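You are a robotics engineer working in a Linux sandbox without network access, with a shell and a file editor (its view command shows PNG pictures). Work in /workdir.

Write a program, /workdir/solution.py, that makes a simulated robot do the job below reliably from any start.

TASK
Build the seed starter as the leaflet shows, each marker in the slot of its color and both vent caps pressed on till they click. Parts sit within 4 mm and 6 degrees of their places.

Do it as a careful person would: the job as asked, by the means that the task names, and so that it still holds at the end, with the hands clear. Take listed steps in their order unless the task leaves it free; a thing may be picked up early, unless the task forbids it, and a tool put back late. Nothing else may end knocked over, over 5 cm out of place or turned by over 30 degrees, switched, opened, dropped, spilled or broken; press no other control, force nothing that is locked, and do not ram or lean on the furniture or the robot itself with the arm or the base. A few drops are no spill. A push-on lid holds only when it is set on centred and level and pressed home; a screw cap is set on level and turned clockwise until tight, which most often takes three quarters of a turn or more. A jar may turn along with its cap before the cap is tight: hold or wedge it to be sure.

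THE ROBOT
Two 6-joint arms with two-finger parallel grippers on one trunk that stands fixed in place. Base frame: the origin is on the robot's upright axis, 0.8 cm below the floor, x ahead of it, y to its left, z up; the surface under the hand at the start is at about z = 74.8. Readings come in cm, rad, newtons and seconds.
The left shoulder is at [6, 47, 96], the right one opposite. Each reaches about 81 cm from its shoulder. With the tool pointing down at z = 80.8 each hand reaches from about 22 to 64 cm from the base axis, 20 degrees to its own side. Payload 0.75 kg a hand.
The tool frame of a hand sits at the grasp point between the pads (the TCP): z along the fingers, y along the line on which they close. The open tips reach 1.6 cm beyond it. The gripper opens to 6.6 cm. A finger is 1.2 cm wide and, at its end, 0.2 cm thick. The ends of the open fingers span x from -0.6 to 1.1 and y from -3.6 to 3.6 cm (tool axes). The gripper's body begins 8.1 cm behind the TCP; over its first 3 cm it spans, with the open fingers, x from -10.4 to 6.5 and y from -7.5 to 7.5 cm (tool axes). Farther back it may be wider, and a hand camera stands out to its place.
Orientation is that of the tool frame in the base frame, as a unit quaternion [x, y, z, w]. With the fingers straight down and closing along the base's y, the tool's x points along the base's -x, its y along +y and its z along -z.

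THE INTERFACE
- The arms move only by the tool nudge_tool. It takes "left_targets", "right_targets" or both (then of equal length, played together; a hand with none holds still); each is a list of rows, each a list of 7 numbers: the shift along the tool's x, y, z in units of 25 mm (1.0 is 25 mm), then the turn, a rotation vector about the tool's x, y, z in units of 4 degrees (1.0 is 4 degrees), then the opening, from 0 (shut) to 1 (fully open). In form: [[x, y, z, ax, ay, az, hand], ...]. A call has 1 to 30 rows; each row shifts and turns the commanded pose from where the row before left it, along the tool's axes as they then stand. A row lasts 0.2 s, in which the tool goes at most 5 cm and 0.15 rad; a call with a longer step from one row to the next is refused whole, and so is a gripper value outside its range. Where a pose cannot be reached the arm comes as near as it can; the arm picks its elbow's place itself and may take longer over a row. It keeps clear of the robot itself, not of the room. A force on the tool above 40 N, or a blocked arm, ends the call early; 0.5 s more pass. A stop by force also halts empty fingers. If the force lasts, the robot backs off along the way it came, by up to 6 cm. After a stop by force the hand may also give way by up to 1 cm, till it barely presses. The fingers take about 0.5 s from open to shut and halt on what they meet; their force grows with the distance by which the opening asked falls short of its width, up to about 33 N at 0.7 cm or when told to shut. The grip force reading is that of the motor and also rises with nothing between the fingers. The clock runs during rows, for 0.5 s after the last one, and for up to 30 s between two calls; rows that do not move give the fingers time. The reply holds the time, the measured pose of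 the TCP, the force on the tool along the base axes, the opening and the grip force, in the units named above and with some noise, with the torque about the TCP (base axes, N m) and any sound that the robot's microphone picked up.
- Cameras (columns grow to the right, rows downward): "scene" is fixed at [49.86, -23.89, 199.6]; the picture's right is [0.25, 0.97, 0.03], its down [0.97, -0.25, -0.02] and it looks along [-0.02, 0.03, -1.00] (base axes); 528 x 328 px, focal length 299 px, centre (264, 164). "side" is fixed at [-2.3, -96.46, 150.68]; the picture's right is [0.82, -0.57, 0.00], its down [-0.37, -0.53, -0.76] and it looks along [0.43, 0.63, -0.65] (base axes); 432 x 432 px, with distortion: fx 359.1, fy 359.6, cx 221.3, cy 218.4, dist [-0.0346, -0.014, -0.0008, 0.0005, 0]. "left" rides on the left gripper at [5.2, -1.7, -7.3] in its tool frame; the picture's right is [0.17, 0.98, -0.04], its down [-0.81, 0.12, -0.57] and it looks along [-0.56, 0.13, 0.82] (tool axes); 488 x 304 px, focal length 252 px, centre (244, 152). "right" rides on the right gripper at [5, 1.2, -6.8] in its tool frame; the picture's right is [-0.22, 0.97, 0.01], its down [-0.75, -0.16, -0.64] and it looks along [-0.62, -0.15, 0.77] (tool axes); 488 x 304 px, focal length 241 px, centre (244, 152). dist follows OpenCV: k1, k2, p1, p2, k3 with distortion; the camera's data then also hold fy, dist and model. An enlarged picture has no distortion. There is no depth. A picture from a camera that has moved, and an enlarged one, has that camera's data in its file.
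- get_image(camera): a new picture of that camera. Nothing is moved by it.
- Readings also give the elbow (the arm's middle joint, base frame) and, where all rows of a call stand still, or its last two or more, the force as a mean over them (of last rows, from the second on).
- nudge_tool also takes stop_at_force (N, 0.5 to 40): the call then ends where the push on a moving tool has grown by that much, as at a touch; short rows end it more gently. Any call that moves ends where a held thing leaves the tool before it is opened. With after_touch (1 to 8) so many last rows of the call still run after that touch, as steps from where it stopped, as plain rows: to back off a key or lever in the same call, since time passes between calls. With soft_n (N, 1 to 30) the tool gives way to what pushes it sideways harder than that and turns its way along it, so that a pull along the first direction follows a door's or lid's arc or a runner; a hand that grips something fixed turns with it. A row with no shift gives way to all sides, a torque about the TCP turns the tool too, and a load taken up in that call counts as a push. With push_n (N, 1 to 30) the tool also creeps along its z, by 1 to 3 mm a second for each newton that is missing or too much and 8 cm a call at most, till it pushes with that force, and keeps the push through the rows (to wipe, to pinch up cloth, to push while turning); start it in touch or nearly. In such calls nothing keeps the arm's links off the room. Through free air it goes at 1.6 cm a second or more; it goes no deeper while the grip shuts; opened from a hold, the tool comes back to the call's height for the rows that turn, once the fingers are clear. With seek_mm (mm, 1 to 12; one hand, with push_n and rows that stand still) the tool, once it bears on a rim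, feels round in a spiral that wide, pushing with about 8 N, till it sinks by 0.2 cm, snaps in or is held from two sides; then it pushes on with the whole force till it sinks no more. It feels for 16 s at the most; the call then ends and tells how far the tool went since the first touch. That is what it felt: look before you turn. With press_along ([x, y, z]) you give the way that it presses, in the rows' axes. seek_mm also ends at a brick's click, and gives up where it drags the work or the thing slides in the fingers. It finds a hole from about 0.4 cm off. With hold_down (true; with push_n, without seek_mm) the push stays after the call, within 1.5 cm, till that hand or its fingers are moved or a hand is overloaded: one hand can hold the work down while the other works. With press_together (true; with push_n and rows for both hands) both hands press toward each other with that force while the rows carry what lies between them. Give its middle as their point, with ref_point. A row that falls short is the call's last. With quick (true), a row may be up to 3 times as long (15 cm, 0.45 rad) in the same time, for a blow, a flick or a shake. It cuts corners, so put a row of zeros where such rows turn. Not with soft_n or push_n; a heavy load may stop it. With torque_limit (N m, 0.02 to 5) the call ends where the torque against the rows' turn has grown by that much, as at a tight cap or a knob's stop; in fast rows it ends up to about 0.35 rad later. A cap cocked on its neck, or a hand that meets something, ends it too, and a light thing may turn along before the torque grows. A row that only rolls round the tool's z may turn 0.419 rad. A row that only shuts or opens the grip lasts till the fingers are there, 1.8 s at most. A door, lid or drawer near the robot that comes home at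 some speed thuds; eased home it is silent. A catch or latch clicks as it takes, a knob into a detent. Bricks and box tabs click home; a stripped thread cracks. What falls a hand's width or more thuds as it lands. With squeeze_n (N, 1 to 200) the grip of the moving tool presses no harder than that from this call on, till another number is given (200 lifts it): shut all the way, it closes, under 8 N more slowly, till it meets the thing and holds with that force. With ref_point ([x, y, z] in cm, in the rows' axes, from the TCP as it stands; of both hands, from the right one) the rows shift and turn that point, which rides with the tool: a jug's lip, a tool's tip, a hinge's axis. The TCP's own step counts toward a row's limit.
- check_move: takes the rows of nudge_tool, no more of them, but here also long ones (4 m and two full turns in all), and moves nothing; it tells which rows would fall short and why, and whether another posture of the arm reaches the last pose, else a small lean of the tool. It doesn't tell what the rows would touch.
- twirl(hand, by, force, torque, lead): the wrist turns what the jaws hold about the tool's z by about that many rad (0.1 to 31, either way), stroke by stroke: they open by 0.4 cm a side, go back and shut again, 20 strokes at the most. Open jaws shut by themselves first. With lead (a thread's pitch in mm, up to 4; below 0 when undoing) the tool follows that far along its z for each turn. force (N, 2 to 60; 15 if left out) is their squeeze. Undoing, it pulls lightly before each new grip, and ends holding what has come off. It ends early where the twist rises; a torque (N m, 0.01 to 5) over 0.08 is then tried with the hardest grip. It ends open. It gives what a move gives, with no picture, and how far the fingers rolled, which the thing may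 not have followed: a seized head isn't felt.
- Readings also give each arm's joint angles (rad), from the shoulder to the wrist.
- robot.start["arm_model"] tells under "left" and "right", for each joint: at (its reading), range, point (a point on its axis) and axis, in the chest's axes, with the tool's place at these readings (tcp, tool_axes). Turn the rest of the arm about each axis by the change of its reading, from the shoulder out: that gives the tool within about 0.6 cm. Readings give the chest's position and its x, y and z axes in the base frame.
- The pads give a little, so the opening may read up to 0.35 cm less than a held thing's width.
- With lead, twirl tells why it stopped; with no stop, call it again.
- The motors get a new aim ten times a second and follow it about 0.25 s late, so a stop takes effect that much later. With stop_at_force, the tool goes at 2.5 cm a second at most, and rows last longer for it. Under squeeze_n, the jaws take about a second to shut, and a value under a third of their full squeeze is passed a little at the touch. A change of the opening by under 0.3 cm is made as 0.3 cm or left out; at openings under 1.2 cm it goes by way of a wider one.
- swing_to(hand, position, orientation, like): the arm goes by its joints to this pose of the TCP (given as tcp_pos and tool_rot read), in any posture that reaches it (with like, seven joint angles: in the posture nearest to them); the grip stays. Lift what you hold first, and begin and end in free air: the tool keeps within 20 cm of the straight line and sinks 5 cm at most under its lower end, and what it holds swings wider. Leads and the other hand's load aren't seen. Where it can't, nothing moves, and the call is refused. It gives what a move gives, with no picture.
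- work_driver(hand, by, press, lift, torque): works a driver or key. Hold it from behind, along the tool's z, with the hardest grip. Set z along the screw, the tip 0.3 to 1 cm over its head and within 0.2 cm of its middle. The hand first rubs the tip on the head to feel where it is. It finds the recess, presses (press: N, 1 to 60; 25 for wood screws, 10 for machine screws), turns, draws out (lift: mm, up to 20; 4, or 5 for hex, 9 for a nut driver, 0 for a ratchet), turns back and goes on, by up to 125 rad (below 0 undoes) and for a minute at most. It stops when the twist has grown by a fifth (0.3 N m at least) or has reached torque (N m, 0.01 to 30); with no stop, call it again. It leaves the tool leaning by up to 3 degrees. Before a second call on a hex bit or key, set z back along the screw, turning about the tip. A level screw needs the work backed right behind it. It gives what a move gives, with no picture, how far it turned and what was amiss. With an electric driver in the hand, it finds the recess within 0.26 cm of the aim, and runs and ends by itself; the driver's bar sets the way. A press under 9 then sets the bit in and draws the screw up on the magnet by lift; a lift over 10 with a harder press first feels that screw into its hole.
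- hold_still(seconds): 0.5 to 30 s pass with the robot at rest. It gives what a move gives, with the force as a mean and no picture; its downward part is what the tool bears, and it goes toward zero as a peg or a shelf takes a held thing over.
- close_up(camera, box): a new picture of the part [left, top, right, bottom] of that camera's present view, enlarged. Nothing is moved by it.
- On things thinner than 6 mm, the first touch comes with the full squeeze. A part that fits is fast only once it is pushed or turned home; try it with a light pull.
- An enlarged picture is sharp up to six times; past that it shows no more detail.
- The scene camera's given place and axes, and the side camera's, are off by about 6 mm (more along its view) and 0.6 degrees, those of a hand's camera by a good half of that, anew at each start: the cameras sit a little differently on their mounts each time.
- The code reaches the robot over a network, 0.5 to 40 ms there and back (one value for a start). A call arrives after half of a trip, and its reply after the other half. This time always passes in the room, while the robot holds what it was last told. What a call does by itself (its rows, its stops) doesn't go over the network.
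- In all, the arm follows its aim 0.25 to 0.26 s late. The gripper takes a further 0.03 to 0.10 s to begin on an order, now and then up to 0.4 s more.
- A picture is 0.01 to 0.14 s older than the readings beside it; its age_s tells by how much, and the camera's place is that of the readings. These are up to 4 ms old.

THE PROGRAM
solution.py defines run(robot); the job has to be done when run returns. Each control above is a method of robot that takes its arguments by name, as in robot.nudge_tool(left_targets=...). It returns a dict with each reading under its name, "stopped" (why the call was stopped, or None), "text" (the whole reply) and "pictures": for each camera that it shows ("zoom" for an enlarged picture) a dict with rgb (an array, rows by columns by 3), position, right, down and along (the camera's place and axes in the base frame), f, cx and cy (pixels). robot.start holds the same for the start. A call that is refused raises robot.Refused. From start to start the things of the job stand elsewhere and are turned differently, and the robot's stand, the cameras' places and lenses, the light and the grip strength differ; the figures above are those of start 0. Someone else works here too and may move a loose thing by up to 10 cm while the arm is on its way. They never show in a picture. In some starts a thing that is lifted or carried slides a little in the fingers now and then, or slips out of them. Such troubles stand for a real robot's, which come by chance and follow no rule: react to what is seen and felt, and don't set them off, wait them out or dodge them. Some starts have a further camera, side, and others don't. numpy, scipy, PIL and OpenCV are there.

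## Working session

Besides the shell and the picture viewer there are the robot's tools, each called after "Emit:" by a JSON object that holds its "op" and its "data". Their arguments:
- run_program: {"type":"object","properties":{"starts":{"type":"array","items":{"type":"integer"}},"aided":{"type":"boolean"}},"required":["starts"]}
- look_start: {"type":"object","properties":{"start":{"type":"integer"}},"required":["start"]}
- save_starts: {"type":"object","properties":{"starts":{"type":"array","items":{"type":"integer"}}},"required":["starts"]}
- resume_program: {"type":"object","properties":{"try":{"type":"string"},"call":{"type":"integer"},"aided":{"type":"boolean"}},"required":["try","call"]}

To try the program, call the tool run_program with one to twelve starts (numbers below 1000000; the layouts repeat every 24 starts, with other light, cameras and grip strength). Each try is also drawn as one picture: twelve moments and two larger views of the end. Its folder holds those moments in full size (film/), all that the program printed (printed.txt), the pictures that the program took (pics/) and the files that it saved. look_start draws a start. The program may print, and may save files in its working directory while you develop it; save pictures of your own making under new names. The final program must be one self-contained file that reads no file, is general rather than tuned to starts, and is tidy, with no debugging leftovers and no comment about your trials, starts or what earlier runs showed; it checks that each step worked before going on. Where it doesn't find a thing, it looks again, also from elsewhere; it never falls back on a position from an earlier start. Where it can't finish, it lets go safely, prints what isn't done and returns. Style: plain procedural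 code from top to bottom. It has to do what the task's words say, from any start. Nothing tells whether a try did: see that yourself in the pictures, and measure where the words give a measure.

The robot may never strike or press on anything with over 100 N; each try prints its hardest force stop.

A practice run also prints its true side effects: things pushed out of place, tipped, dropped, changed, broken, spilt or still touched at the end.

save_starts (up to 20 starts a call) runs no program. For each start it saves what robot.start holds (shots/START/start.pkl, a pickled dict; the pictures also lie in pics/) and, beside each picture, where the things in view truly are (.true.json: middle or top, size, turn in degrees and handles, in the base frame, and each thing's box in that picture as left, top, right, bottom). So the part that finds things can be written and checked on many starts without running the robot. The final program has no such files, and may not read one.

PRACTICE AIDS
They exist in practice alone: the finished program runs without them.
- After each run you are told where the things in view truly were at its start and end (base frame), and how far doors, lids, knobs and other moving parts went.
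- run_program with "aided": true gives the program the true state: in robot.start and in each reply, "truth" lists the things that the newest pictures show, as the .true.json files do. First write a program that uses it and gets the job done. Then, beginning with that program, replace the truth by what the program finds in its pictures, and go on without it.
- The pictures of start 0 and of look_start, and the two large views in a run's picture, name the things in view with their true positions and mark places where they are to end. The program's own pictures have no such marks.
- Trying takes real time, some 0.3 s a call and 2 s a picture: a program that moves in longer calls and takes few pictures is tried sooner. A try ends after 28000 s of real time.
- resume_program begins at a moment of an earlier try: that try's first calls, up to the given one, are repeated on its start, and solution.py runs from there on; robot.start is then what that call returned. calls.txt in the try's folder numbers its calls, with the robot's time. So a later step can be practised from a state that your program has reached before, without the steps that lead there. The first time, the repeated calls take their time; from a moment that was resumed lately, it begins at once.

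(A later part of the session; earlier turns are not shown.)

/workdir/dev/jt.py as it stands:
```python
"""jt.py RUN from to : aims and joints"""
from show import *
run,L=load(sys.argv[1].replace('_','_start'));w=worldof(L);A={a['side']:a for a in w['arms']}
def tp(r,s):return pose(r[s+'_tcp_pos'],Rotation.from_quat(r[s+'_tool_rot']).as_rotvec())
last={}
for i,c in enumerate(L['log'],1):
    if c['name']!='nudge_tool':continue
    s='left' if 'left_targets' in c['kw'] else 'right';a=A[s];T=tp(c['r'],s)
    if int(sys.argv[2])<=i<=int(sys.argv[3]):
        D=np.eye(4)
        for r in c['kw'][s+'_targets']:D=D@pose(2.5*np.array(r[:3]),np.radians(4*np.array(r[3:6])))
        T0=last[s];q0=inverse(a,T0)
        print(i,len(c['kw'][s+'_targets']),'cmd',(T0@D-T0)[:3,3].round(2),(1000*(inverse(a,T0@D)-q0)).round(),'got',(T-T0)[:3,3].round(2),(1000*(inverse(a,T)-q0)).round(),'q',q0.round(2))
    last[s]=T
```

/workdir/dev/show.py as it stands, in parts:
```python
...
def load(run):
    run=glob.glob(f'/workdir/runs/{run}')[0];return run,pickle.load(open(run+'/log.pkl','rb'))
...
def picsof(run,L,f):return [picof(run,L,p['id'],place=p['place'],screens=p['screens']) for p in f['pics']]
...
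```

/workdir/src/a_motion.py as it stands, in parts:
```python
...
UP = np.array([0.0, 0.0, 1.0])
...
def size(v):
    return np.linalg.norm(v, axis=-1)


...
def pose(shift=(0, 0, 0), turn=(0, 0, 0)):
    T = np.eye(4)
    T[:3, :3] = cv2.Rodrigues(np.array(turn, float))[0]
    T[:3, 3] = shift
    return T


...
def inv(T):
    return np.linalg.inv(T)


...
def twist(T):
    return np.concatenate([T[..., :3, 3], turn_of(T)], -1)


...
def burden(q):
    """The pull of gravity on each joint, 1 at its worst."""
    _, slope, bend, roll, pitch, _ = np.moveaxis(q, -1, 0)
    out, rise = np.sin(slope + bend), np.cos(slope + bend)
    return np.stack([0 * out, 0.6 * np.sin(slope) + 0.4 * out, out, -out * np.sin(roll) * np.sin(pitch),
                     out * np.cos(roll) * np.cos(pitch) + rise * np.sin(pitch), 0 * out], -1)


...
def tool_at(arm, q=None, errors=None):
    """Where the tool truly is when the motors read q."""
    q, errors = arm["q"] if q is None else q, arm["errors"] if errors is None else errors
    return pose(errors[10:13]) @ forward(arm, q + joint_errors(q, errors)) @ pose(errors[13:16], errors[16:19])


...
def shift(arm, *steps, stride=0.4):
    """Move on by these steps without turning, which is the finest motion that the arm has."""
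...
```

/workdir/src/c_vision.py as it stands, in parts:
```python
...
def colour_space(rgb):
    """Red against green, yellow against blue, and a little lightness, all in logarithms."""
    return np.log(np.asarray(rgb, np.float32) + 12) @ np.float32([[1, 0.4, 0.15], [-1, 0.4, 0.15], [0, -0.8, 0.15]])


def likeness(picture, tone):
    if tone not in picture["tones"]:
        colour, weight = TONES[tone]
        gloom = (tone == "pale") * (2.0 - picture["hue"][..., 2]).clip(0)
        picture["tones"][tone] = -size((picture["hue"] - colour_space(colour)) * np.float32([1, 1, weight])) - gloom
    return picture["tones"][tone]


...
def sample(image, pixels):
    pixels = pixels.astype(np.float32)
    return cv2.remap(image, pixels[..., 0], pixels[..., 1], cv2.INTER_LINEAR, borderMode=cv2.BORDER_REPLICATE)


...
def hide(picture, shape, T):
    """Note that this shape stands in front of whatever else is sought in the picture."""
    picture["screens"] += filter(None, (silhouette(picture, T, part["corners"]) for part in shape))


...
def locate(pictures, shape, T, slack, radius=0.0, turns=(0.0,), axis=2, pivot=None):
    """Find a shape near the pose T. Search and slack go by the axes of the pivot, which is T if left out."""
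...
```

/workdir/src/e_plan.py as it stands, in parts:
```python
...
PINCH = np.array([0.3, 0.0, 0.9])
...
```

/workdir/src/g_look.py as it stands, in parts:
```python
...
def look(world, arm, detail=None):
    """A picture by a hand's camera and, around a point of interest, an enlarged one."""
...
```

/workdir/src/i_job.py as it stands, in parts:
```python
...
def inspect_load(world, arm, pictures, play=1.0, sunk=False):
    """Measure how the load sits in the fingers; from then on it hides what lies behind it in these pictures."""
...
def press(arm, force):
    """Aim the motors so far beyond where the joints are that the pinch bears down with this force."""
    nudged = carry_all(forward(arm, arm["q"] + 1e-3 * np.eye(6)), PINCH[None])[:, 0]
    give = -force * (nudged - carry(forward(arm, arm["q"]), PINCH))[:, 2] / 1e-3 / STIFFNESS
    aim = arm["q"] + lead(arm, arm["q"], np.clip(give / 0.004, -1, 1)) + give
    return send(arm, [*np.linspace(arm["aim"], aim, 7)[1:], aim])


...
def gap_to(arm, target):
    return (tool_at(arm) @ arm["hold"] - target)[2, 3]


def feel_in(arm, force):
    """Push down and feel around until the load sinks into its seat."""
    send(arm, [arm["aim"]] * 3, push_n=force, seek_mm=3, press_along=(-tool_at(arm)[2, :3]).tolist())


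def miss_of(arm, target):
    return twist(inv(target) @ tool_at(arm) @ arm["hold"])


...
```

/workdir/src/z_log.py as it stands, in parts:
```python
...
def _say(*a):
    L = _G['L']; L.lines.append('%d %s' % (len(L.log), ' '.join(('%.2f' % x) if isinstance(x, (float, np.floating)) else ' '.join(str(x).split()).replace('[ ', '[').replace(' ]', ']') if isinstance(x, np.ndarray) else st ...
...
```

View /workdir/pics/a.png

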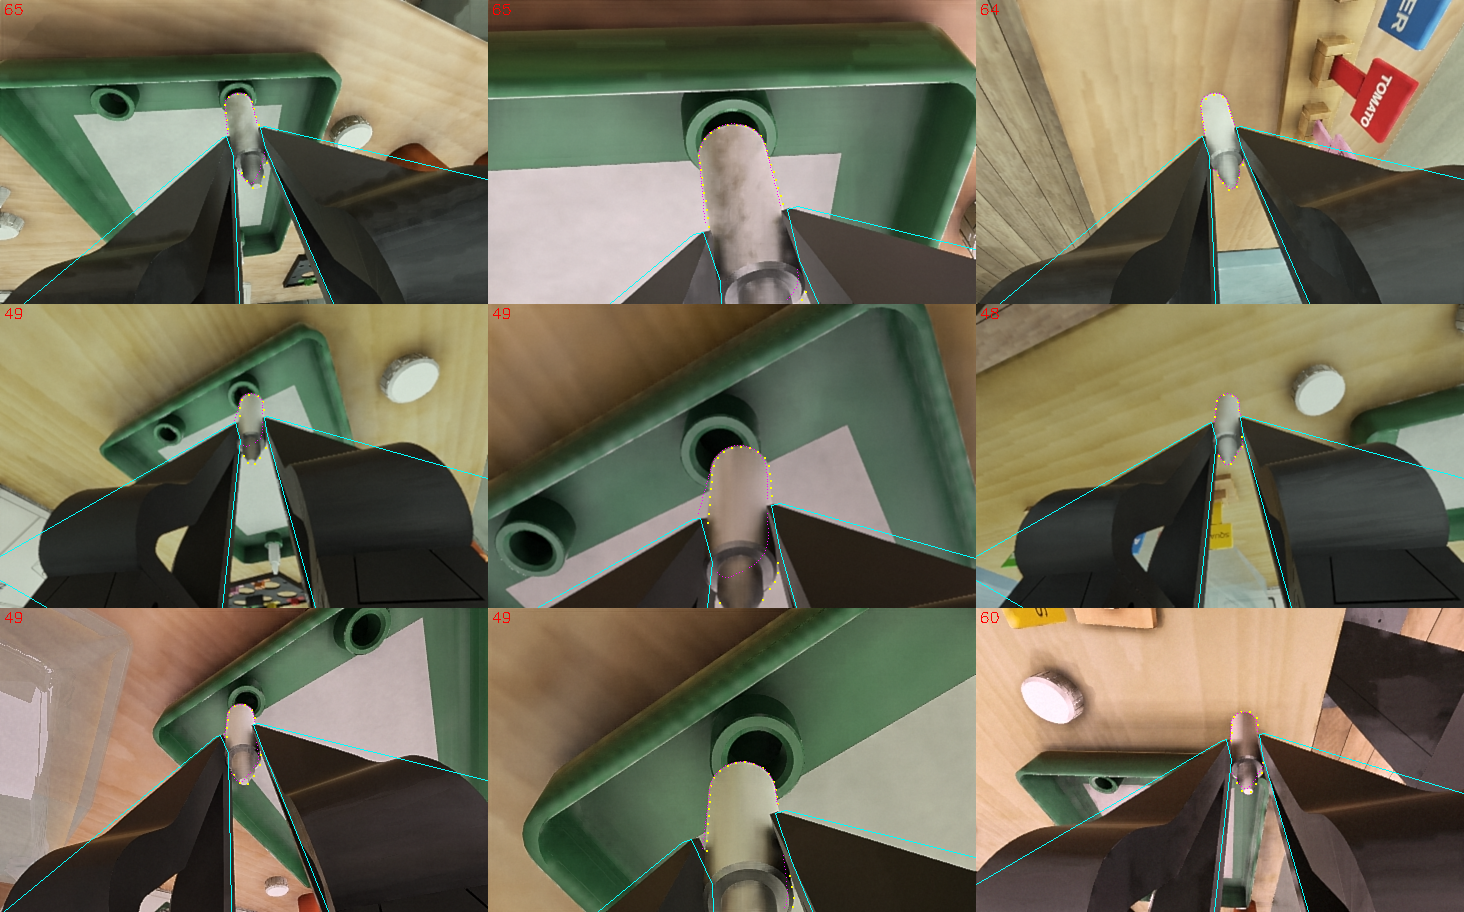

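```bash
cd /workdir && ./ed <<'E'
ed('b', '# A tone is a colour to compare with, and how much lightness counts in that.', '# A tone is a colour to compare with, and how much lightness counts in that. For the tone "any", every edge counts.',
 'def above(', '''def shiny(shape):
    """Seen from near by, pale parts mirror their surroundings."""
    return [dict(part, tone="any") if part["tone"] == "pale" else part for part in shape]


def above(''')
ed('c', '''    return {"rgb": rgb, "hue": colour_space(cv2.GaussianBlur(rgb, (0, 0), 0.7)), "tones": {}, "screens": [],''',
 '''    hue = colour_space(cv2.GaussianBlur(rgb, (0, 0), 0.7))
    return {"rgb": rgb, "hue": hue, "tones": {"any": hue}, "screens": [],''',
 ('    profile = np.zeros(lines', '    best = np.argmax(np.sqrt'), '''    fall = np.zeros((len(lines), len(steps) - 10), np.float32)
    for tone in set(tones):
        profile = sample(likeness(picture, tone), lines[tones == tone])
        drop = profile[:, 2:-8] - profile[:, 8:-2]
        fall[tones == tone] = size(drop) if tone == "any" else drop
''',
 ('            soft = cv2.GaussianBlur(likeness', '        slopes[tone] = picture'), '''            soft = np.atleast_3d(cv2.GaussianBlur(likeness(picture, tone), (0, 0), blur))
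            slope = np.stack(np.gradient(soft, axis=(1, 0)), -1) * np.float32(-2.5 * blur)
            picture["tones"][tone, blur] = np.take_along_axis(slope, size(slope).argmax(-1)[..., None, None], 2)[:, :, 0] if tone == "any" else slope[:, :, 0]
''',
 '        score = (fall / (abs(fall)', '        fall[tones == "any"] = abs(fall[tones == "any"])\n        score = (fall / (abs(fall)')
E
cat > dev/j8.py <<'E'
from show import *
ims=[]
for s in (1,2,6,8):
    run,L=load('024_start%d'%s)
    for n,f in enumerate(L['fits']):
        if f['who'] in sys.argv[1:] and len(f['shape'])==2:
            ps=picsof(run,L,f);r=locate(ps,shiny(f['shape']),f['T'],*f['a'],**f['k']);d=twist(inv(f['T'])@r['pose']);e=twist(inv(f['T'])@f['r']['pose'])
            print(s,n,len(ps),'%.2f'%f['r']['share'],e[:3].round(2),np.degrees(e[3:5]).round(),'| %.2f'%r['share'],d[:3].round(2),np.degrees(d[3:5]).round())
E
cd dev; python3 j8.py inspect_load; python3 j8.py spot
```

```text
1 38 1 0.81 [0.04 0.05 0.  ] [ 0. -0.] | 1.00 [0.04 0.05 0.  ] [0. 0.]
1 39 1 0.70 [ 0.01 -0.   -0.02] [-0.  0.] | 1.00 [ 0.01 -0.   -0.02] [-0.  0.]
1 42 1 0.71 [ 0.18  0.1  -0.18] [ 5. -8.] | 0.82 [ 0.13  0.05 -0.14] [ 4. -7.]
1 43 1 0.67 [-0.03 -0.03  0.05] [ 2. -4.] | 0.65 [ 0.01  0.   -0.  ] [ 3. -5.]
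1 48 1 1.00 [-0.04  0.04 -0.02] [-0.  0.] | 0.98 [-0.04  0.04 -0.02] [-0.  0.]
1 49 2 0.92 [-0.02  0.01  0.  ] [0. 0.] | 0.96 [-0.01  0.01  0.  ] [-0.  0.]
1 52 1 0.70 [-0.12  0.13 -0.  ] [2. 1.] | 0.89 [-0.21  0.22  0.  ] [4. 3.]
1 56 1 0.70 [0.01 0.03 0.02] [ 0. -1.] | 1.00 [ 0.03  0.   -0.01] [-0. -1.]
1 57 2 0.83 [-0.01 -0.   -0.01] [-0.  0.] | 0.99 [-0.01 -0.01  0.  ] [-1. -0.]
1 60 1 1.00 [-0.2   0.19  0.  ] [3. 4.] | 1.00 [-0.16  0.15 -0.01] [2. 3.]
1 64 1 1.00 [-0.02  0.06 -0.02] [-0.  0.] | 1.00 [-0.02  0.06 -0.02] [-0.  0.]
1 65 2 0.35 [ 0.04 -0.06 -0.07] [-3. -3.] | 0.74 [-0.09  0.2  -0.15] [5. 3.]
2 40 1 0.69 [ 0.02 -0.06 -0.  ] [-2.  0.] | 0.93 [ 0.03 -0.08 -0.02] [-2. -0.]
2 41 2 0.87 [-0.03  0.09  0.08] [1. 0.] | 0.96 [-0.03  0.09  0.08] [1. 0.]
2 44 1 0.83 [-0.24  0.47  0.07] [7. 4.] | 0.92 [-0.25  0.48  0.07] [8. 4.]
2 48 1 0.92 [ 0.01  0.05 -0.01] [1. 0.] | 0.91 [ 0.01  0.05 -0.01] [1. 0.]
2 49 2 0.41 [ 0.09 -0.09 -0.19] [ -3. -10.] | 0.78 [-0.02 -0.02 -0.02] [-0.  0.]
2 52 2 0.45 [ 0.04  0.03 -0.08] [-0. -3.] | 0.60 [ 0.05  0.02 -0.11] [-2. -4.]
2 55 2 0.34 [ 0.01 -0.01 -0.04] [-1. -2.] | 0.66 [ 0.01 -0.01 -0.06] [-3. -3.]
6 40 1 0.65 [-0.07 -0.05  0.04] [1. 0.] | 0.98 [-0.07 -0.08  0.03] [-0.  0.]
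6 41 2 0.93 [-0.06 -0.12  0.05] [-2.  0.] | 0.99 [-0.05 -0.11  0.04] [-1.  0.]
6 44 1 0.84 [-0.31 -0.53  0.06] [-6.  3.] | 0.95 [-0.33 -0.55  0.06] [-6.  3.]
6 48 1 0.92 [-0.11  0.05 -0.04] [1. 1.] | 0.96 [-0.11  0.05 -0.04] [1. 1.]
6 49 2 0.40 [ 0.01 -0.   -0.01] [ 1. -2.] | 0.99 [-0.05  0.    0.11] [-0. -1.]
8 44 1 0.57 [0.02 0.05 0.  ] [ 0. -0.] | 1.00 [ 0.07  0.08 -0.04] [ 0. -0.]
8 45 2 0.81 [-0.09 -0.1   0.06] [-2.  2.] | 0.99 [-0.07 -0.08  0.04] [-2.  2.]
8 48 1 0.52 [-0.14 -0.12 -0.06] [-1.  1.] | 0.90 [-0.13 -0.13 -0.05] [-1.  1.]
8 52 1 0.53 [-0.03 -0.01  0.04] [-0.  1.] | 0.95 [ 0.12  0.14 -0.08] [ 2. -2.]
8 53 2 0.86 [-0.01 -0.01 -0.01] [-1.  0.] | 0.95 [ 0.03  0.03 -0.04] [-0. -0.]
8 56 1 0.61 [-0.   -0.01 -0.05] [ 1. -0.] | 0.96 [-0.04  0.   -0.05] [0. 1.]
8 60 1 0.38 [ 0.05  0.14 -0.05] [ 4. -1.] | 0.96 [ 0.06  0.09 -0.01] [-0. -1.]
1 36 1 0.75 [-0.06  0.08  0.03] [0. 0.] | 1.00 [-0.06  0.08  0.02] [0. 0.]
1 37 1 0.73 [-0.05 -0.06 -0.02] [0. 0.] | 1.00 [-0.04 -0.05 -0.03] [0. 0.]
1 40 1 0.53 [ 0.03  0.15 -0.09] [0. 0.] | 0.71 [ 0.12  0.21 -0.15] [-0.  0.]
1 41 1 0.75 [ 0.16  0.05 -0.16] [-0.  0.] | 0.72 [ 0.12  0.01 -0.16] [-0.  0.]
1 46 1 1.00 [-0.39 -0.12 -0.02] [-0.  0.] | 1.00 [-0.39 -0.12 -0.01] [-0.  0.]
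1 47 1 1.00 [-0.07 -0.05 -0.02] [-0.  0.] | 1.00 [-0.07 -0.05 -0.02] [-0.  0.]
1 54 1 1.00 [-0.09  0.09  0.03] [-0.  0.] | 1.00 [-0.08  0.09  0.03] [-0.  0.]
1 55 1 1.00 [-0.04 -0.02 -0.03] [-0.  0.] | 1.00 [-0.04 -0.02 -0.03] [-0.  0.]
1 62 1 1.00 [-0.38  0.06  0.02] [-0.  0.] | 1.00 [-0.38  0.06  0.02] [-0.  0.]
1 63 1 1.00 [-0.07 -0.02 -0.05] [-0.  0.] | 1.00 [-0.07 -0.02 -0.05] [-0.  0.]
2 38 1 1.00 [-0.02  0.15  0.02] [-0.  0.] | 1.00 [-0.02  0.15  0.02] [-0.  0.]
2 39 1 1.00 [-0.02 -0.02 -0.02] [-0.  0.] | 1.00 [-0.02 -0.02 -0.02] [-0.  0.]
2 46 1 1.00 [-0.    0.07  0.04] [0. 0.] | 1.00 [-0.    0.07  0.03] [0. 0.]
2 47 1 1.00 [-0.05  0.    0.01] [-0.  0.] | 1.00 [-0.05  0.    0.01] [-0.  0.]
6 38 1 0.85 [-0.2  -0.18 -0.1 ] [0. 0.] | 0.95 [-0.2  -0.18 -0.1 ] [0. 0.]
6 39 1 0.64 [ 0.05  0.06 -0.07] [0. 0.] | 0.90 [ 0.05  0.06 -0.07] [0. 0.]
6 46 1 1.00 [-0.18  0.15  0.08] [0. 0.] | 1.00 [-0.18  0.15  0.08] [0. 0.]
6 47 1 0.86 [-0.08 -0.02  0.06] [-0.  0.] | 1.00 [-0.09 -0.02  0.07] [-0.  0.]
8 42 1 0.75 [-0.21 -0.02 -0.06] [0. 0.] | 0.89 [-0.34 -0.14 -0.08] [0. 0.]
8 43 1 0.76 [-0.08 -0.06 -0.06] [-0. -0.] | 0.87 [-0.06 -0.04 -0.08] [-0. -0.]
8 50 1 0.78 [-0.29 -0.1   0.01] [0. 0.] | 0.92 [-0.24 -0.05 -0.02] [-0. -0.]
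8 51 1 0.67 [ 0.02  0.   -0.05] [ 0. -0.] | 0.91 [ 0.07  0.06 -0.09] [0. 0.]
8 58 1 0.75 [-0.07 -0.04  0.04] [-0. -0.] | 0.92 [-0.07 -0.05  0.04] [-0. -0.]
8 59 1 0.57 [ 0.01 -0.01  0.05] [-0.  0.] | 0.83 [ 0.02 -0.    0.04] [-0.  0.]
```

```bash
cd /workdir && ./ed <<'E'
ed('i', ('def inspect_load', 'def relax'), '''def inspect_load(world, arm, pictures, sunk=False):
    """Measure how the load sits in the fingers; from then on it hides what lies behind it in these pictures."""
    tool, shape = tool_at(arm), (showing if sunk else shape_of)(world, arm["load"])
    finds = [locate(pictures, shiny(shape), tool @ arm["hold"], play * np.array([0.2, 0.06, 0.15, 0.03, 0.12, 0.03]),
                    radius, radius * np.arange(-0.4, 0.41, 0.05), 1, tool @ pose(PINCH)) for play, radius in ((0.4, 0), (2, 1))]
    found = finds[int(finds[1]["count"] * finds[1]["share"] > 1.4 * finds[0]["count"] * finds[0]["share"])]
    if found["share"] > 0.4:
        arm["hold"] = inv(tool) @ found["pose"]
    for picture in pictures:
        hide(picture, shape, tool @ arm["hold"])
    return found["share"] > 0.4


''',
 '''    found = locate(look(world, arm), shape, T, slack, radius, pivot=pose(T[:3, 3]))
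''', '''    found = locate(look(world, arm), shiny(shape) if radius < 1 else shape, T, slack, radius, pivot=pose(T[:3, 3]))
''',
 ('    steps, level = [(mouth', '    press(arm, 10)'), '''    steps, level = [(mouth - tool_at(arm) @ arm["hold"])[:3, 3]], depth + 0.2
    for lower in (depth - 0.55, *np.arange(depth - 2, 0.5, -1.5), -0.3):
        if not shift(arm, *steps, (lower - level) * UP):
            return False
        steps, level = [], lower
        _say('   down', level, miss_of(arm, target), arm["force"].round())
        if gap_to(arm, target) > max(level, 0) + 0.25:
            break
    for _ in range(3):
        level = gap_to(arm, target)
        if level > 0.25:
            feel_in(arm, 10)
            _say('   felt', miss_of(arm, target), arm["force"].round())
            if gap_to(arm, target) > level - 0.15:
                break
''', '''    press(arm, 10)
    _say('   pressed', miss_of(arm, target), arm["force"].round())
''', '')
ed('e', '+ 0.08 * q[..., 3] ** 2 + 0.02 * q[..., 5] ** 2', '+ 0.05 * q[..., 3] ** 2 + 0.02 * q[..., 5] ** 2 + 1.5 * burden(q)[..., 3] ** 2')
ed('z', "        _say('    fit#%d'", "        if not (who == 'inspect_load' and a[1] and size(twist(inv(L.fits[-2]['r']['pose']) @ r['pose'])) < .12): _say('    fit#%d'",
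 "' | '.join(odd)[:200])", "' | '.join(odd).replace('tool went since the first touch', '').replace('stopped in row ', 'stop ').replace(' and bears again, or is held from two sides', '')[:200])")
E
./mk
```

```text
(no output)
```

Emit:
{"op": "run_program", "data": {"starts": [1,2,6]}}

```text
start 1: the program ran to its end; ended at 286 s after 185 calls; force stops 0; side effects: ss rack tipped; picture: runs/025_start1/film.png
truly, at the start (base frame, cm): water reservoir middle [55.4, -1.9, 75.2], turned 21.0 degrees; deck leg middle [45.5, -17.0, 76.2], turned -149.0 degrees; deck leg middle [38.4, -14.7, 76.2], turned -141.0 degrees; deck leg middle [39.0, -39.8, 76.2], turned -147.0 degrees; deck leg middle [38.0, -32.1, 76.2], turned -177.0 degrees; pot deck middle [64.5, 32.2, 75.0], turned -69.0 degrees; sown pot middle [33.6, 25.9, 76.7], turned 4.0 degrees; tomato marker middle [44.8, -36.7, 77.2], turned -69.0 degrees; sown pot middle [47.1, 26.7, 76.7], turned -57.0 degrees; squash marker middle [40.5, -25.6, 77.2], turned -69.0 degrees; sown pot middle [29.0, 38.0, 76.7], turned -142.0 degrees; basil marker middle [47.4, -44.2, 77.2], turned -69.0 degrees; sown pot middle [48.4, 17.0, 76.7], turned 171.0 degrees; carrot marker middle [41.9, -29.3, 77.2], turned -69.0 degrees; sown pot middle [36.5, 14.7, 76.7], turned -12.0 degrees; radish marker middle [45.9, -40.5, 77.2], turned -69.0 degrees
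truly, at the end (base frame, cm): water reservoir middle [56.9, 4.5, 75.2], turned 22.0 degrees; deck leg middle [46.2, 3.9, 76.6], turned -98.0 degrees; deck leg middle [48.7, -2.5, 76.6], turned -84.0 degrees; deck leg middle [36.2, -40.9, 74.4], turned -68.0 degrees; deck leg middle [35.9, -33.4, 74.4], turned 122.0 degrees; pot deck middle [64.5, 32.2, 75.0], turned -69.0 degrees; sown pot middle [33.6, 25.9, 76.7], turned 4.0 degrees; tomato marker middle [39.2, -39.7, 75.3], turned -61.0 degrees; sown pot middle [47.1, 26.7, 76.7], turned -57.0 degrees; squash marker middle [34.3, -28.5, 74.7], turned -69.0 degrees; sown pot middle [29.0, 38.0, 76.7], turned -142.0 degrees; basil marker middle [41.6, -47.3, 74.7], turned -64.0 degrees; sown pot middle [48.4, 17.0, 76.7], turned 171.0 degrees; carrot marker middle [36.3, -32.0, 75.3], turned -69.0 degrees; sown pot middle [36.5, 14.7, 76.7], turned -12.0 degrees; radish marker middle [40.4, -43.2, 74.7], turned -69.0 degrees

start 2: the program ran to its end; ended at 411 s after 275 calls; force stops 0; side effects: ss pot0 on the floor; ss pot2 on the floor; ss pot3 is still touched; picture: runs/025_start2/film.png
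truly, at the start (base frame, cm): water reservoir middle [44.3, -9.4, 76.0], turned -110.0 degrees; deck leg middle [37.9, -52.7, 77.0], turned 111.0 degrees; deck leg middle [31.4, -1.4, 77.0], turned -83.0 degrees; deck leg middle [26.9, -25.6, 77.0], turned -137.0 degrees; deck leg middle [35.9, -26.1, 77.0], turned -24.0 degrees; pot deck middle [66.0, 20.7, 75.8], turned 1.0 degrees; sown pot middle [40.2, 8.8, 77.5], turned -101.0 degrees; tomato marker middle [32.7, -42.6, 78.0], turned -105.0 degrees; sown pot middle [35.1, 30.2, 77.5], turned 158.0 degrees; squash marker middle [35.7, -31.3, 78.0], turned -105.0 degrees; sown pot middle [31.7, 17.2, 77.5], turned -30.0 degrees; basil marker middle [30.5, -50.0, 78.0], turned -105.0 degrees; sown pot middle [61.4, -16.8, 77.5], turned 52.0 degrees; carrot marker middle [34.7, -35.0, 78.0], turned -105.0 degrees; sown pot middle [31.3, 6.8, 77.5], turned 161.0 degrees; radish marker middle [31.5, -46.3, 78.0], turned -103.0 degrees
truly, at the end (base frame, cm): water reservoir middle [32.3, 24.2, 76.0], turned -14.0 degrees; deck leg middle [21.8, 23.4, 77.4], turned -149.0 degrees; deck leg middle [23.5, 29.9, 77.4], turned -5.0 degrees; deck leg middle [41.2, 18.5, 77.4], turned 30.0 degrees; deck leg middle [42.9, 25.0, 77.4], turned 50.0 degrees; pot deck middle [32.4, 24.2, 79.9], turned -14.0 degrees; sown pot middle [-22.8, 36.0, 2.7], turned 86.0 degrees; tomato marker middle [32.7, -42.6, 78.0], turned -105.0 degrees; sown pot middle [34.9, 34.8, 77.5], turned 129.0 degrees; squash marker middle [35.7, -31.3, 78.0], turned -105.0 degrees; sown pot middle [-1.5, 41.3, 2.7], turned -49.0 degrees; basil marker middle [30.5, -50.0, 78.0], turned -105.0 degrees; sown pot middle [39.2, -13.8, 84.5], turned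 -94.0 degrees; carrot marker middle [34.7, -35.0, 78.0], turned -105.0 degrees; sown pot middle [28.7, 6.9, 77.5], turned -162.0 degrees; radish marker middle [31.5, -46.3, 78.0], turned -103.0 degrees

start 6: the program ran to its end; ended at 413 s after 271 calls; force stops 1, the hardest at 40 N; side effects: ss pot3 is still touched; picture: runs/025_start6/film.png
truly, at the start (base frame, cm): water reservoir middle [47.6, 4.3, 75.7], turned -110.0 degrees; deck leg middle [38.1, -28.8, 76.8], turned -152.0 degrees; deck leg middle [59.9, -4.2, 76.8], turned 46.0 degrees; deck leg middle [26.1, -26.5, 76.8], turned 68.0 degrees; deck leg middle [25.2, -17.4, 76.8], turned 34.0 degrees; pot deck middle [71.3, 37.4, 75.5], turned 178.0 degrees; sown pot middle [37.4, 20.5, 77.3], turned 75.0 degrees; tomato marker middle [31.0, -28.6, 77.9], turned -108.0 degrees; sown pot middle [54.2, 24.6, 77.3], turned -5.0 degrees; squash marker middle [35.0, -16.1, 77.9], turned -108.0 degrees; sown pot middle [47.1, 36.3, 77.3], turned -115.0 degrees; basil marker middle [28.0, -36.8, 77.9], turned -108.0 degrees; sown pot middle [46.1, 26.4, 77.3], turned -90.0 degrees; carrot marker middle [33.6, -20.3, 77.9], turned -108.0 degrees; sown pot middle [49.8, 51.5, 77.3], turned 66.0 degrees; radish marker middle [29.3, -32.7, 77.9], turned -108.0 degrees
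truly, at the end (base frame, cm): water reservoir middle [39.3, -0.1, 75.7], turned -100.0 degrees; deck leg middle [40.9, -11.8, 77.2], turned -102.0 degrees; deck leg middle [33.5, -10.5, 77.2], turned 125.0 degrees; deck leg middle [45.0, 10.3, 77.2], turned 35.0 degrees; pot deck middle [39.3, -0.1, 80.0], turned 79.0 degrees; sown pot middle [38.6, 25.8, 77.3], turned 90.0 degrees; tomato marker middle [31.0, -28.6, 77.9], turned -108.0 degrees; sown pot middle [54.2, 24.6, 77.3], turned -5.0 degrees; squash marker middle [35.0, -16.1, 77.9], turned -108.0 degrees; sown pot middle [47.1, 36.3, 77.3], turned -115.0 degrees; basil marker middle [28.0, -36.8, 77.9], turned -108.0 degrees; sown pot middle [41.6, 1.4, 85.0], turned -116.0 degrees; carrot marker middle [33.6, -20.3, 77.9], turned -108.0 degrees; sown pot middle [49.8, 51.5, 77.3], turned 66.0 degrees; radish marker middle [29.3, -32.7, 77.9], turned -108.0 degrees; sown pot middle [41.8, -8.0, 77.8], turned 52.0 degrees
```

```bash
cd /workdir && echo == 1; grep -v "sight\|fit#" runs/025_start1/trace.txt | cut -c1-150 | tail -n 30; for s in 2 6; do echo == $s; sed -n '/PICK deck/,$p' runs/025_start$s/trace.txt | grep -v "spot" | cut -c1-170 | head -n 48; done
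```

```text
== 1
97  slide FAILED
106 SURVEY 22 reservoir(58,5)
106 PICK leg right [46. -17.] lean 0.50 w 1.33 to 2
114  picked width 1.20
120    slant [-0.39 -0.52 2. -0. 0. -0.]
121    down 0.88 [0.2 0.07 1.39 -0. -0.01 0.] [-7. -10. 7.]
122   TEXT the right : [-0.1, -0.03, -1.48] | stop 3 (right hand): it sank; the commanded pose is now the measured one
122    felt [0.28 0.13 -0.1 -0. -0.05 0.] [-1. -2. 8.]
123    seated [0.01 0.16 -0.06 0. 0.01 0.01]
128  place ok
128 PICK leg right [50. -19.] lean 0.38 w 1.33 to 3
135  picked width 1.20
141    slant [-0.5 -0.46 1.94 0. 0. 0.]
142    down 0.88 [0.43 0.09 1.45 0. -0.01 0.] [-6. -6. 4.]
143   TEXT the right : [0.12, 0.24, -0.02]
143    felt [0.97 0.12 1.39 0. -0.03 -0.] [-1. -1. 10.]
149    slant [-0.86 -0.52 1.44 0. 0.02 0.]
150    down 0.88 [0.14 0.08 1.38 0. 0.01 0.] [-4. -6. 5.]
151   TEXT the right : [-0.04, -0.13, -0.69] | stop 3 (right hand): it sank; the commanded pose is now the measured one
151    felt [0.18 0.02 0.66 -0. -0.01 -0.] [-1. -2. 9.]
152   TEXT the right : [0.08, 0.05, -0.81]
152    felt [0.74 -0.03 -0.18 0. -0.06 0.01] [-2. -2. 10.]
153    seated [0.45 -0.03 -0.17 0. 0.02 0.01]
158  place ok
158 PICK leg right [39. -40.] lean 0.38 w 1.33 to None
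160  PICK FAILED width 3.09
169 SURVEY 22 reservoir(57,4) leg(47,4) leg(49,-3) red(37,-40) yellow(33,-29) lime(40,-48) orange(34,-33) pink(38,-44) blue(35,-37) leg(39,-40 lying)
177 SURVEY 22
185 SURVEY 22
185 END real 302 cpu 41
== 2
190 PICK deck left [66. 21.] lean 0.62 w 0.74 to 0
198  picked width 0.67
200     fit#84 inspect_load 0.85 338 [0.01 -0.02 -0.] [-0.2 -0.1 0.2]
202     fit#86 inspect_load 0.71 290 [-0. -0. -0.01] [0.1 -0.1 0.1]
203     fit#88 seat_from_above 0.71 185 [0.08 0.05 -0.] [0. 0. 0.1]
203     fit#89 seat_from_above 0.00 0 [-0. -0. 0.] [0. -0. 0.]
204    slant [-0.07 -0.81 1.34 -0. 0. -0.01]
205    down 0.57 [0.13 0.13 0.71 0. 0. -0.01] [-5. 5. 2.]
206    down -0.30 [0.19 0.25 0.23 0.01 -0. -0.01] [2. -3. 3.]
207     fit#90 inspect_load 0.65 218 [0.01 -0. 0.] [-0.1 -0.5 0.2]
207    seated [0.21 0.25 0.24 0. -0.01 -0.01]
212     fit#92 place 0.63 404 [0.1 -0. 0.14] [0.1 -0.2 0.2]
212  place ok
224 SURVEY 22
224 PICK pot left [49. 27.] lean 0.25 w 4.65 to 4
232  picked width 4.53
234     fit#95 inspect_load 0.88 108 [0.06 -0.07 0.01] [-1. -1.6 0.]
234     fit#96 inspect_load 0.71 87 [0.03 0. -0.32] [-0.3 -1. 0.1]
238     fit#97 inspect_load 0.86 273 [-0.02 0.02 0.02] [0.3 0.2 0.]
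238     fit#98 inspect_load 0.83 266 [-0.06 0.03 -0.32] [0.3 0.8 -0.3]
238     fit#99 seat_from_hand 0.65 132 [0.11 0.05 0.01] [0. -0.6 -0.1]
238     fit#100 seat_from_hand 1.00 43 [-0.01 -0.03 -0.] [0. -0. -0.]
239    slant [0.69 -0.15 4.85 -0.01 -0. -0.]
240    down 3.89 [-0.21 0.24 4.08 0. -0. -0.] [2. -5. 2.]
241    down 2.44 [-0.17 0.25 2.7 -0. 0. -0.01] [-4. 6. 1.]
242   TEXT the left : [0.05, -0.07, -0.5]
242    felt [-0.6 0.61 -0.08 0.02 0.02 -0.] [-1. 2. 9.]
243     fit#101 inspect_load 0.78 93 [0.42 -0.23 0.06] [-1.2 -2. -0.]
243    seated [-0.15 0.34 -0. -0. -0.01 -0.]
248     fit#103 place 0.61 290 [-0.07 0.02 0.39] [-1.1 -1.4 -0.]
248  place ok
248 PICK pot left [31. 17.] lean 0.13 w 4.65 to 3
249   TEXT heard: thud, thud, thud
250  PICK FAILED width 6.42
262 SURVEY 20 pot(29,7) pot(35,35)
262 PICK pot right [61. -16.] lean 0.25 w 4.65 to 5
269  picked width 4.53
271     fit#107 inspect_load 0.99 101 [-0.02 -0.01 -0.01] [0. 1.2 0.]
275     fit#109 inspect_load 0.83 239 [-0.07 -0. -0.03] [0.1 0.6 0.]
275     fit#110 inspect_load 0.85 256 [-0.09 0.02 -0.4] [0.3 1. 0.1]
275     fit#111 seat_from_hand 0.00 1 [0.19 -0.27 0.02] [0. 0. -0.1]
275  place FAILED
275 END real 456 cpu 46
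== 6
206 PICK deck left [71. 37.] lean 0.50 w 0.84 to 0
213  picked width 0.77
215     fit#90 inspect_load 0.82 260 [0.02 0. 0.01] [-0. 0. 0.2]
217     fit#92 inspect_load 0.20 64 [0.08 0.03 -0.04] [0.7 -3.2 0.3]
217     fit#93 inspect_load 0.67 201 [0. 0.01 -0.46] [-0.2 0. 0.2]
218     fit#94 seat_from_above 0.64 107 [0.05 0.08 -0.] [0. -0. 0.1]
218     fit#95 seat_from_above 0.00 0 [0. -0. 0.] [0. -0. 0.]
219    slant [0.18 0.79 1.59 0.01 -0. -0.01]
220    down 0.71 [-0.08 0.02 0.75 0.01 -0. -0.01] [-6. 5. -0.]
221    down -0.30 [-0.17 -0.16 -0.05 0. -0. -0.01] [-4. 2. 2.]
222     fit#96 inspect_load 0.75 248 [0. -0. 0.] [-0. -0.1 -0.]
222    seated [-0.2 -0.14 -0.05 0. -0. -0.01]
227     fit#98 place 0.63 331 [-0. 0.01 -0.39] [-0.2 -0.1 0.1]
227  place ok
238 SURVEY 22
238 PICK pot left [66. 17.] lean 0.50 w 5.24 to 3
246  picked width 5.13
248     fit#101 inspect_load 0.79 103 [-0.02 -0. 0.05] [-0. -0.2 0.1]
251     fit#103 inspect_load 0.87 266 [-0.04 0.02 0.] [0.1 0.2 0.]
251     fit#105 seat_from_hand 0.91 20 [0.01 -0.09 -0.33] [0.1 -0. -0.1]
251     fit#106 seat_from_hand 0.00 0 [0. 0. 0.] [0. -0. -0.]
252    slant [-0.4 -0.15 5.83 -0. -0. 0.]
253    down 4.46 [0.26 -0.13 4.78 -0.01 -0.01 -0.] [-3. 3. 2.]
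254   TEXT the left : [0.11, -0.21, -0.49]
254    felt [1.08 -0.57 -0.3 -0.03 -0.05 -0.01] [-1. 2. 8.]
255     fit#107 inspect_load 0.51 69 [-0.46 0.3 0.] [2.5 4.5 -0.1]
255     fit#108 inspect_load 0.66 90 [-0.78 0.39 0.63] [1.7 3.5 0.7]
255    seated [0.3 -0.16 0.28 -0. 0.02 0.]
256   TEXT stop 2 (left hand): the force on the tool passed its limit at 40 N (the readings are from after the stop); the commanded pose is now the measured one
260     fit#109 place 0.03 15 [0.02 0.07 0.03] [0.6 0.8 -0.]
260  place ok
260 PICK pot left [46. 26.] lean 0.13 w 5.24 to 4
266  picked width 5.11
268     fit#112 inspect_load 0.70 105 [0.06 -0.01 0.09] [0.2 -0.2 0.]
271     fit#114 inspect_load 0.80 287 [-0.03 0.01 0.04] [0.1 0.1 0.1]
271     fit#116 seat_from_hand 0.29 35 [-0.5 -1.57 -0.21] [0.1 0.2 -0.4]
271  place FAILED
271 END real 428 cpu 39
```

View /workdir/runs/025_start2/film.png

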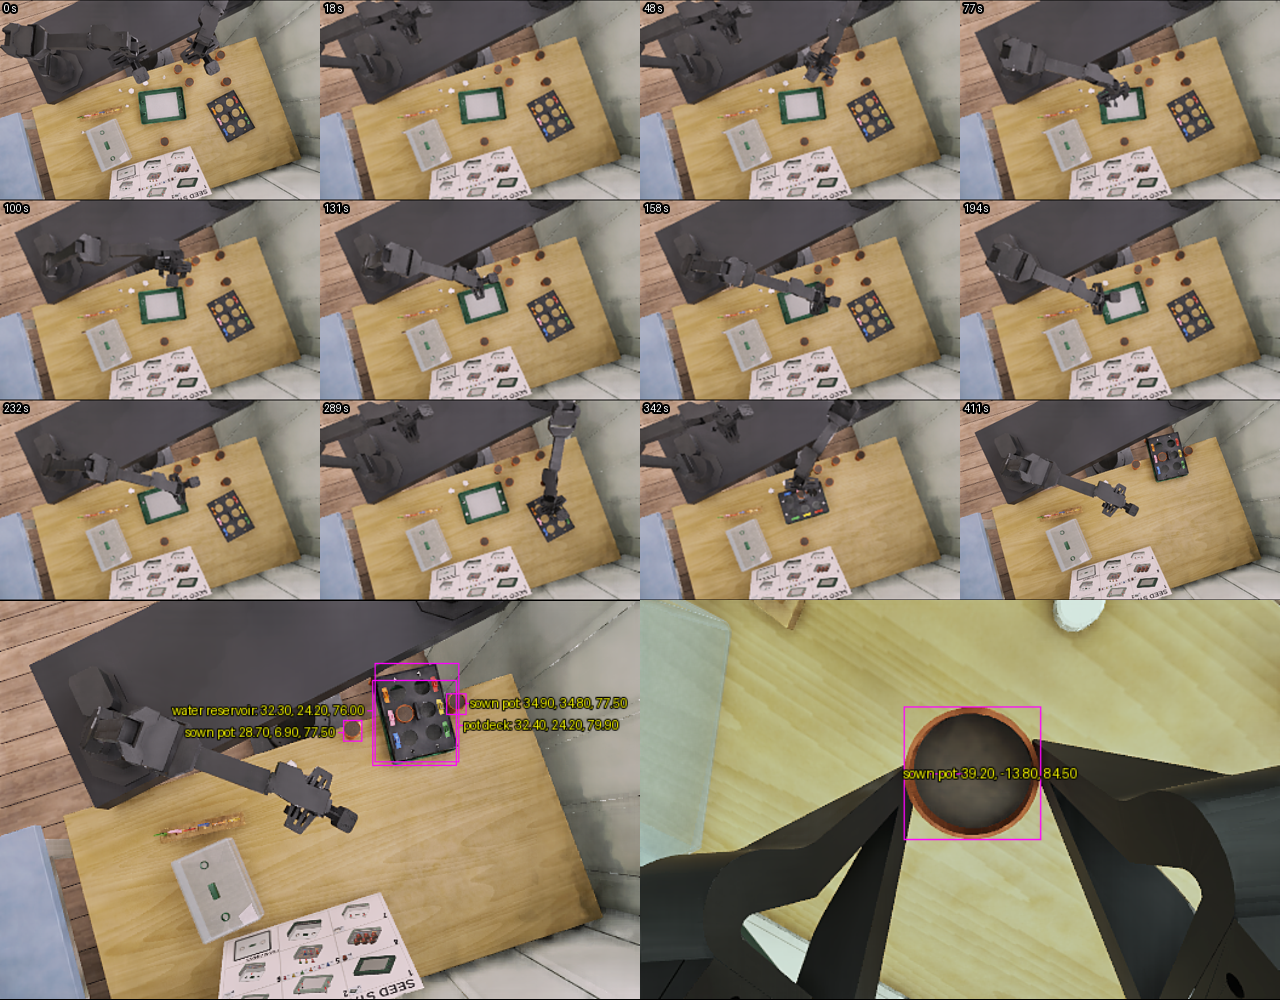

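```bash
cd /workdir/dev; python3 jt.py 025_2 240 246; python3 jt.py 025_1 142 146; python3 jt.py 025_1 151 156; python3 - <<'E'
from show import *
run,L=load('025_start2');print(L['log'][241]['r']['text'][:700]);print(L['log'][240]['r']['clock'])
E
grep -v "sight" ../runs/025_start1/trace.txt | sed -n '/PICK res/,/slide F/p'; grep -c "felt" ../runs/025*/trace.txt; grep -A1 "slant" ../runs/025_start[26]/trace.txt | grep down | cut -d- -f2-| head -20
```

```text
240 6 cmd [ 0.69 -0.13 -0.97] [  9.  42. -50.  -3.   7.  11.] got [ 0.92 -0.28 -0.77] [ 12.  45. -62.  -5.   5.  16.] q [-1.07  1.2   0.43  0.12  1.27  2.52]
241 5 cmd [-0.01  0.02 -1.45] [  0.   6.  37.   2. -42.  -5.] got [-0.04 -0.03 -1.38] [ -1.  10.  26.   2. -35.  -1.] q [-1.06  1.25  0.37  0.11  1.27  2.53]
242 3 cmd [ 0. -0.  0.] [ 0.  0. -0. -0.  0.  0.] got [ 0.3  -0.23 -2.8 ] [  -2.   17.   67.   22. -108.  -29.] q [-1.06  1.26  0.39  0.11  1.24  2.53]
244 2 cmd [ 0.37 -0.53 -1.91] [ -4.  23.  27.  26. -87. -28.] got [ 0.38 -0.46  0.02] [ -5.  -6.  20.  30. -50. -41.] q [-1.06  1.27  0.46  0.14  1.13  2.5 ]
245 4 cmd [-0.  0.  0.] [-0. -0.  0.  0.  0.  0.] got [-0.27 -0.55  0.04] [ -7.  -0.   3.  -1. -21.  -2.] q [-1.06  1.27  0.48  0.17  1.08  2.46]
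246 6 cmd [-1.5   0.9   4.15] [ -16. -139.  132.    5.    9.  -16.] got [-1.49  1.88 -0.04] [ -5. -83. 154.  -5. -15.  -9.] q [-1.07  1.27  0.48  0.16  1.06  2.46]
142 6 cmd [-0.03  0.66 -1.07] [  9.  36. -33.  -4.  -4.  11.] got [ 0.14  1.02 -0.49] [ 11.  34. -46.  -6.  -2.  14.] q [ 0.78  1.1   0.84  0.1   0.83 -0.15]
143 3 cmd [-0. -0.  0.] [ 0. -0.  0.  0. -0. -0.] got [ 0.28  0.33 -0.05] [  1.   2.   5.  -1. -33.   7.] q [ 0.79  1.13  0.79  0.09  0.83 -0.14]
144 2 cmd [0.7  0.51 1.45] [ -1. -18.  -1.  -1. -31.   5.] got [0.21 0.26 0.03] [  0.  -3.  12.   4. -35. -11.] q [ 0.79  1.13  0.8   0.09  0.8  -0.13]
145 4 cmd [-0.02  0.01  1.01] [  0. -16.  -3.  -2.  20.   3.] got [-0.19 -0.14  0.  ] [ 0. -2. -0. -1. 15.  1.] q [ 0.79  1.13  0.81  0.09  0.76 -0.14]
146 5 cmd [-0.55 -1.26  1.67] [ -8. -63.  56.  -1.  33.  -3.] got [-0.69 -1.25  1.11] [ -6. -52.  52.  -3.  35.  -2.] q [ 0.79  1.13  0.81  0.09  0.78 -0.14]
151 3 cmd [-0. -0.  0.] [ 0. -0.  0.  0. -0. -0.] got [ 0.05 -0.11 -0.71] [ -1.  -6.  45.  -0. -64.   2.] q [ 0.79  1.13  0.8   0.08  0.83 -0.13]
152 3 cmd [-0. -0. -0.] [ 0. -0.  0. -0. -0.  0.] got [ 0.36  0.18 -0.8 ] [ -5.   1.  43.  23. -93. -33.] q [ 0.79  1.12  0.85  0.08  0.77 -0.13]
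154 2 cmd [ 0.39  0.23 -0.79] [ -4.   6.  34.  29. -90. -37.] got [ 0.22  0.1  -0.03] [ -4. -13.  43.  25. -75. -31.] q [ 0.79  1.12  0.89  0.11  0.68 -0.16]
155 4 cmd [0. 0. 0.] [0. 0. 0. 0. 0. 0.] got [0.04 0.05 0.08] [ 1. -1.  0. -3. -4.  5.] q [ 0.78  1.11  0.93  0.13  0.6  -0.19]
156 6 cmd [-1.4  -1.72  3.91] [  -5. -145.  141.    3.    4.   -6.] got [-1.73 -2.64  0.3 ] [-10. -87. 144.  -4.  -2.  -5.] q [ 0.78  1.11  0.93  0.13  0.6  -0.19]
clock: 366.3
left_tcp_pos: [39.62, -7.87, 80.99]
left_tool_rot: [0.962, -0.226, 0.139, 0.06]
left_force: [4.8, -9.0, 9.7]
left_mean force: [-1.08, 2.02, 8.78]
left_ft_torque: [0.29, -0.15, 0.12]
left_width: 4.53
left_finger_force: 9.8
left_joint angles: [1.059, 1.077, 0.0, 0.658, -0.136, 1.131, -2.503]
left_elbow: [20.3, 21.51, 104.99]
right_tcp_pos: [5.9, -22.54, 101.52]
right_tool_rot: [-0.706, 0.708, -0.002, -0.008]
right_force: [0.6, 4.5, 2.1]
right_mean force: [0.8, 4.87, 1.54]
right_ft_torque: [0.06, -0.02, 0.1]
right_width: 2.46
right_finger_force: 0.1
right_joint angles: [1.567, -0.356, 0.0, 2.084, 0.009, 1.428, -0.003]
right_elbow: [5.99, -51.89, 126.19]
left joints allow a turn abo
347.3
95 PICK reservoir right [56. -2.] lean 0.00 w 0.76 to None
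97     fit#48 spot 0.12 16 [-1.23 1.82 -0.06] [-0. -0. -1.2]
97  PICK FAILED width 2.52
97  slide FAILED
../runs/025_start1/trace.txt:4
../runs/025_start2/trace.txt:7
../runs/025_start6/trace.txt:5
107    down 0.84 [-0.01 0.21 1.46 0.01 -0. 0.] [-9. -11. 7.]
129    down 0.84 [0.13 -0.09 1.38 0. -0. 0.] [-6. -6. 11.]
150    down 0.84 [-0.06 0.06 1.41 -0. 0.01 0.01] [-7. -12. 6.]
171    down 0.84 [0.04 -0. 1.32 0. -0. -0.] [-7. -6. 7.]
205    down 0.57 [0.13 0.13 0.71 0. 0. -0.01] [-5. 5. 2.]
240    down 3.89 [-0.21 0.24 4.08 0. -0. -0.] [2. -5. 2.]
122    down 1.02 [-0.01 -0.04 1.02 0. -0. -0.] [-5. 2. 2.]
145    down 1.02 [0.1 0.18 1.54 -0.01 -0. 0.] [-6. -13. 6.]
165    down 1.02 [0.02 -0.04 1.32 0. -0. 0.] [-4. -7. 6.]
187    down 1.02 [-0.01 -0.03 1.37 0.01 -0.01 0.] [-4. -7. 6.]
220    down 0.71 [-0.08 0.02 0.75 0.01 -0. -0.01] [-6. 5. -0.]
253    down 4.46 [0.26 -0.13 4.78 -0.01 -0.01 -0.] [-3. 3. 2.]
```

```bash
cd /workdir/dev; python3 show.py 025_2 86 88 99 100 025_6 92 93 94 105 106 116 025_2 103w 92w
```

```text
(no output)
```

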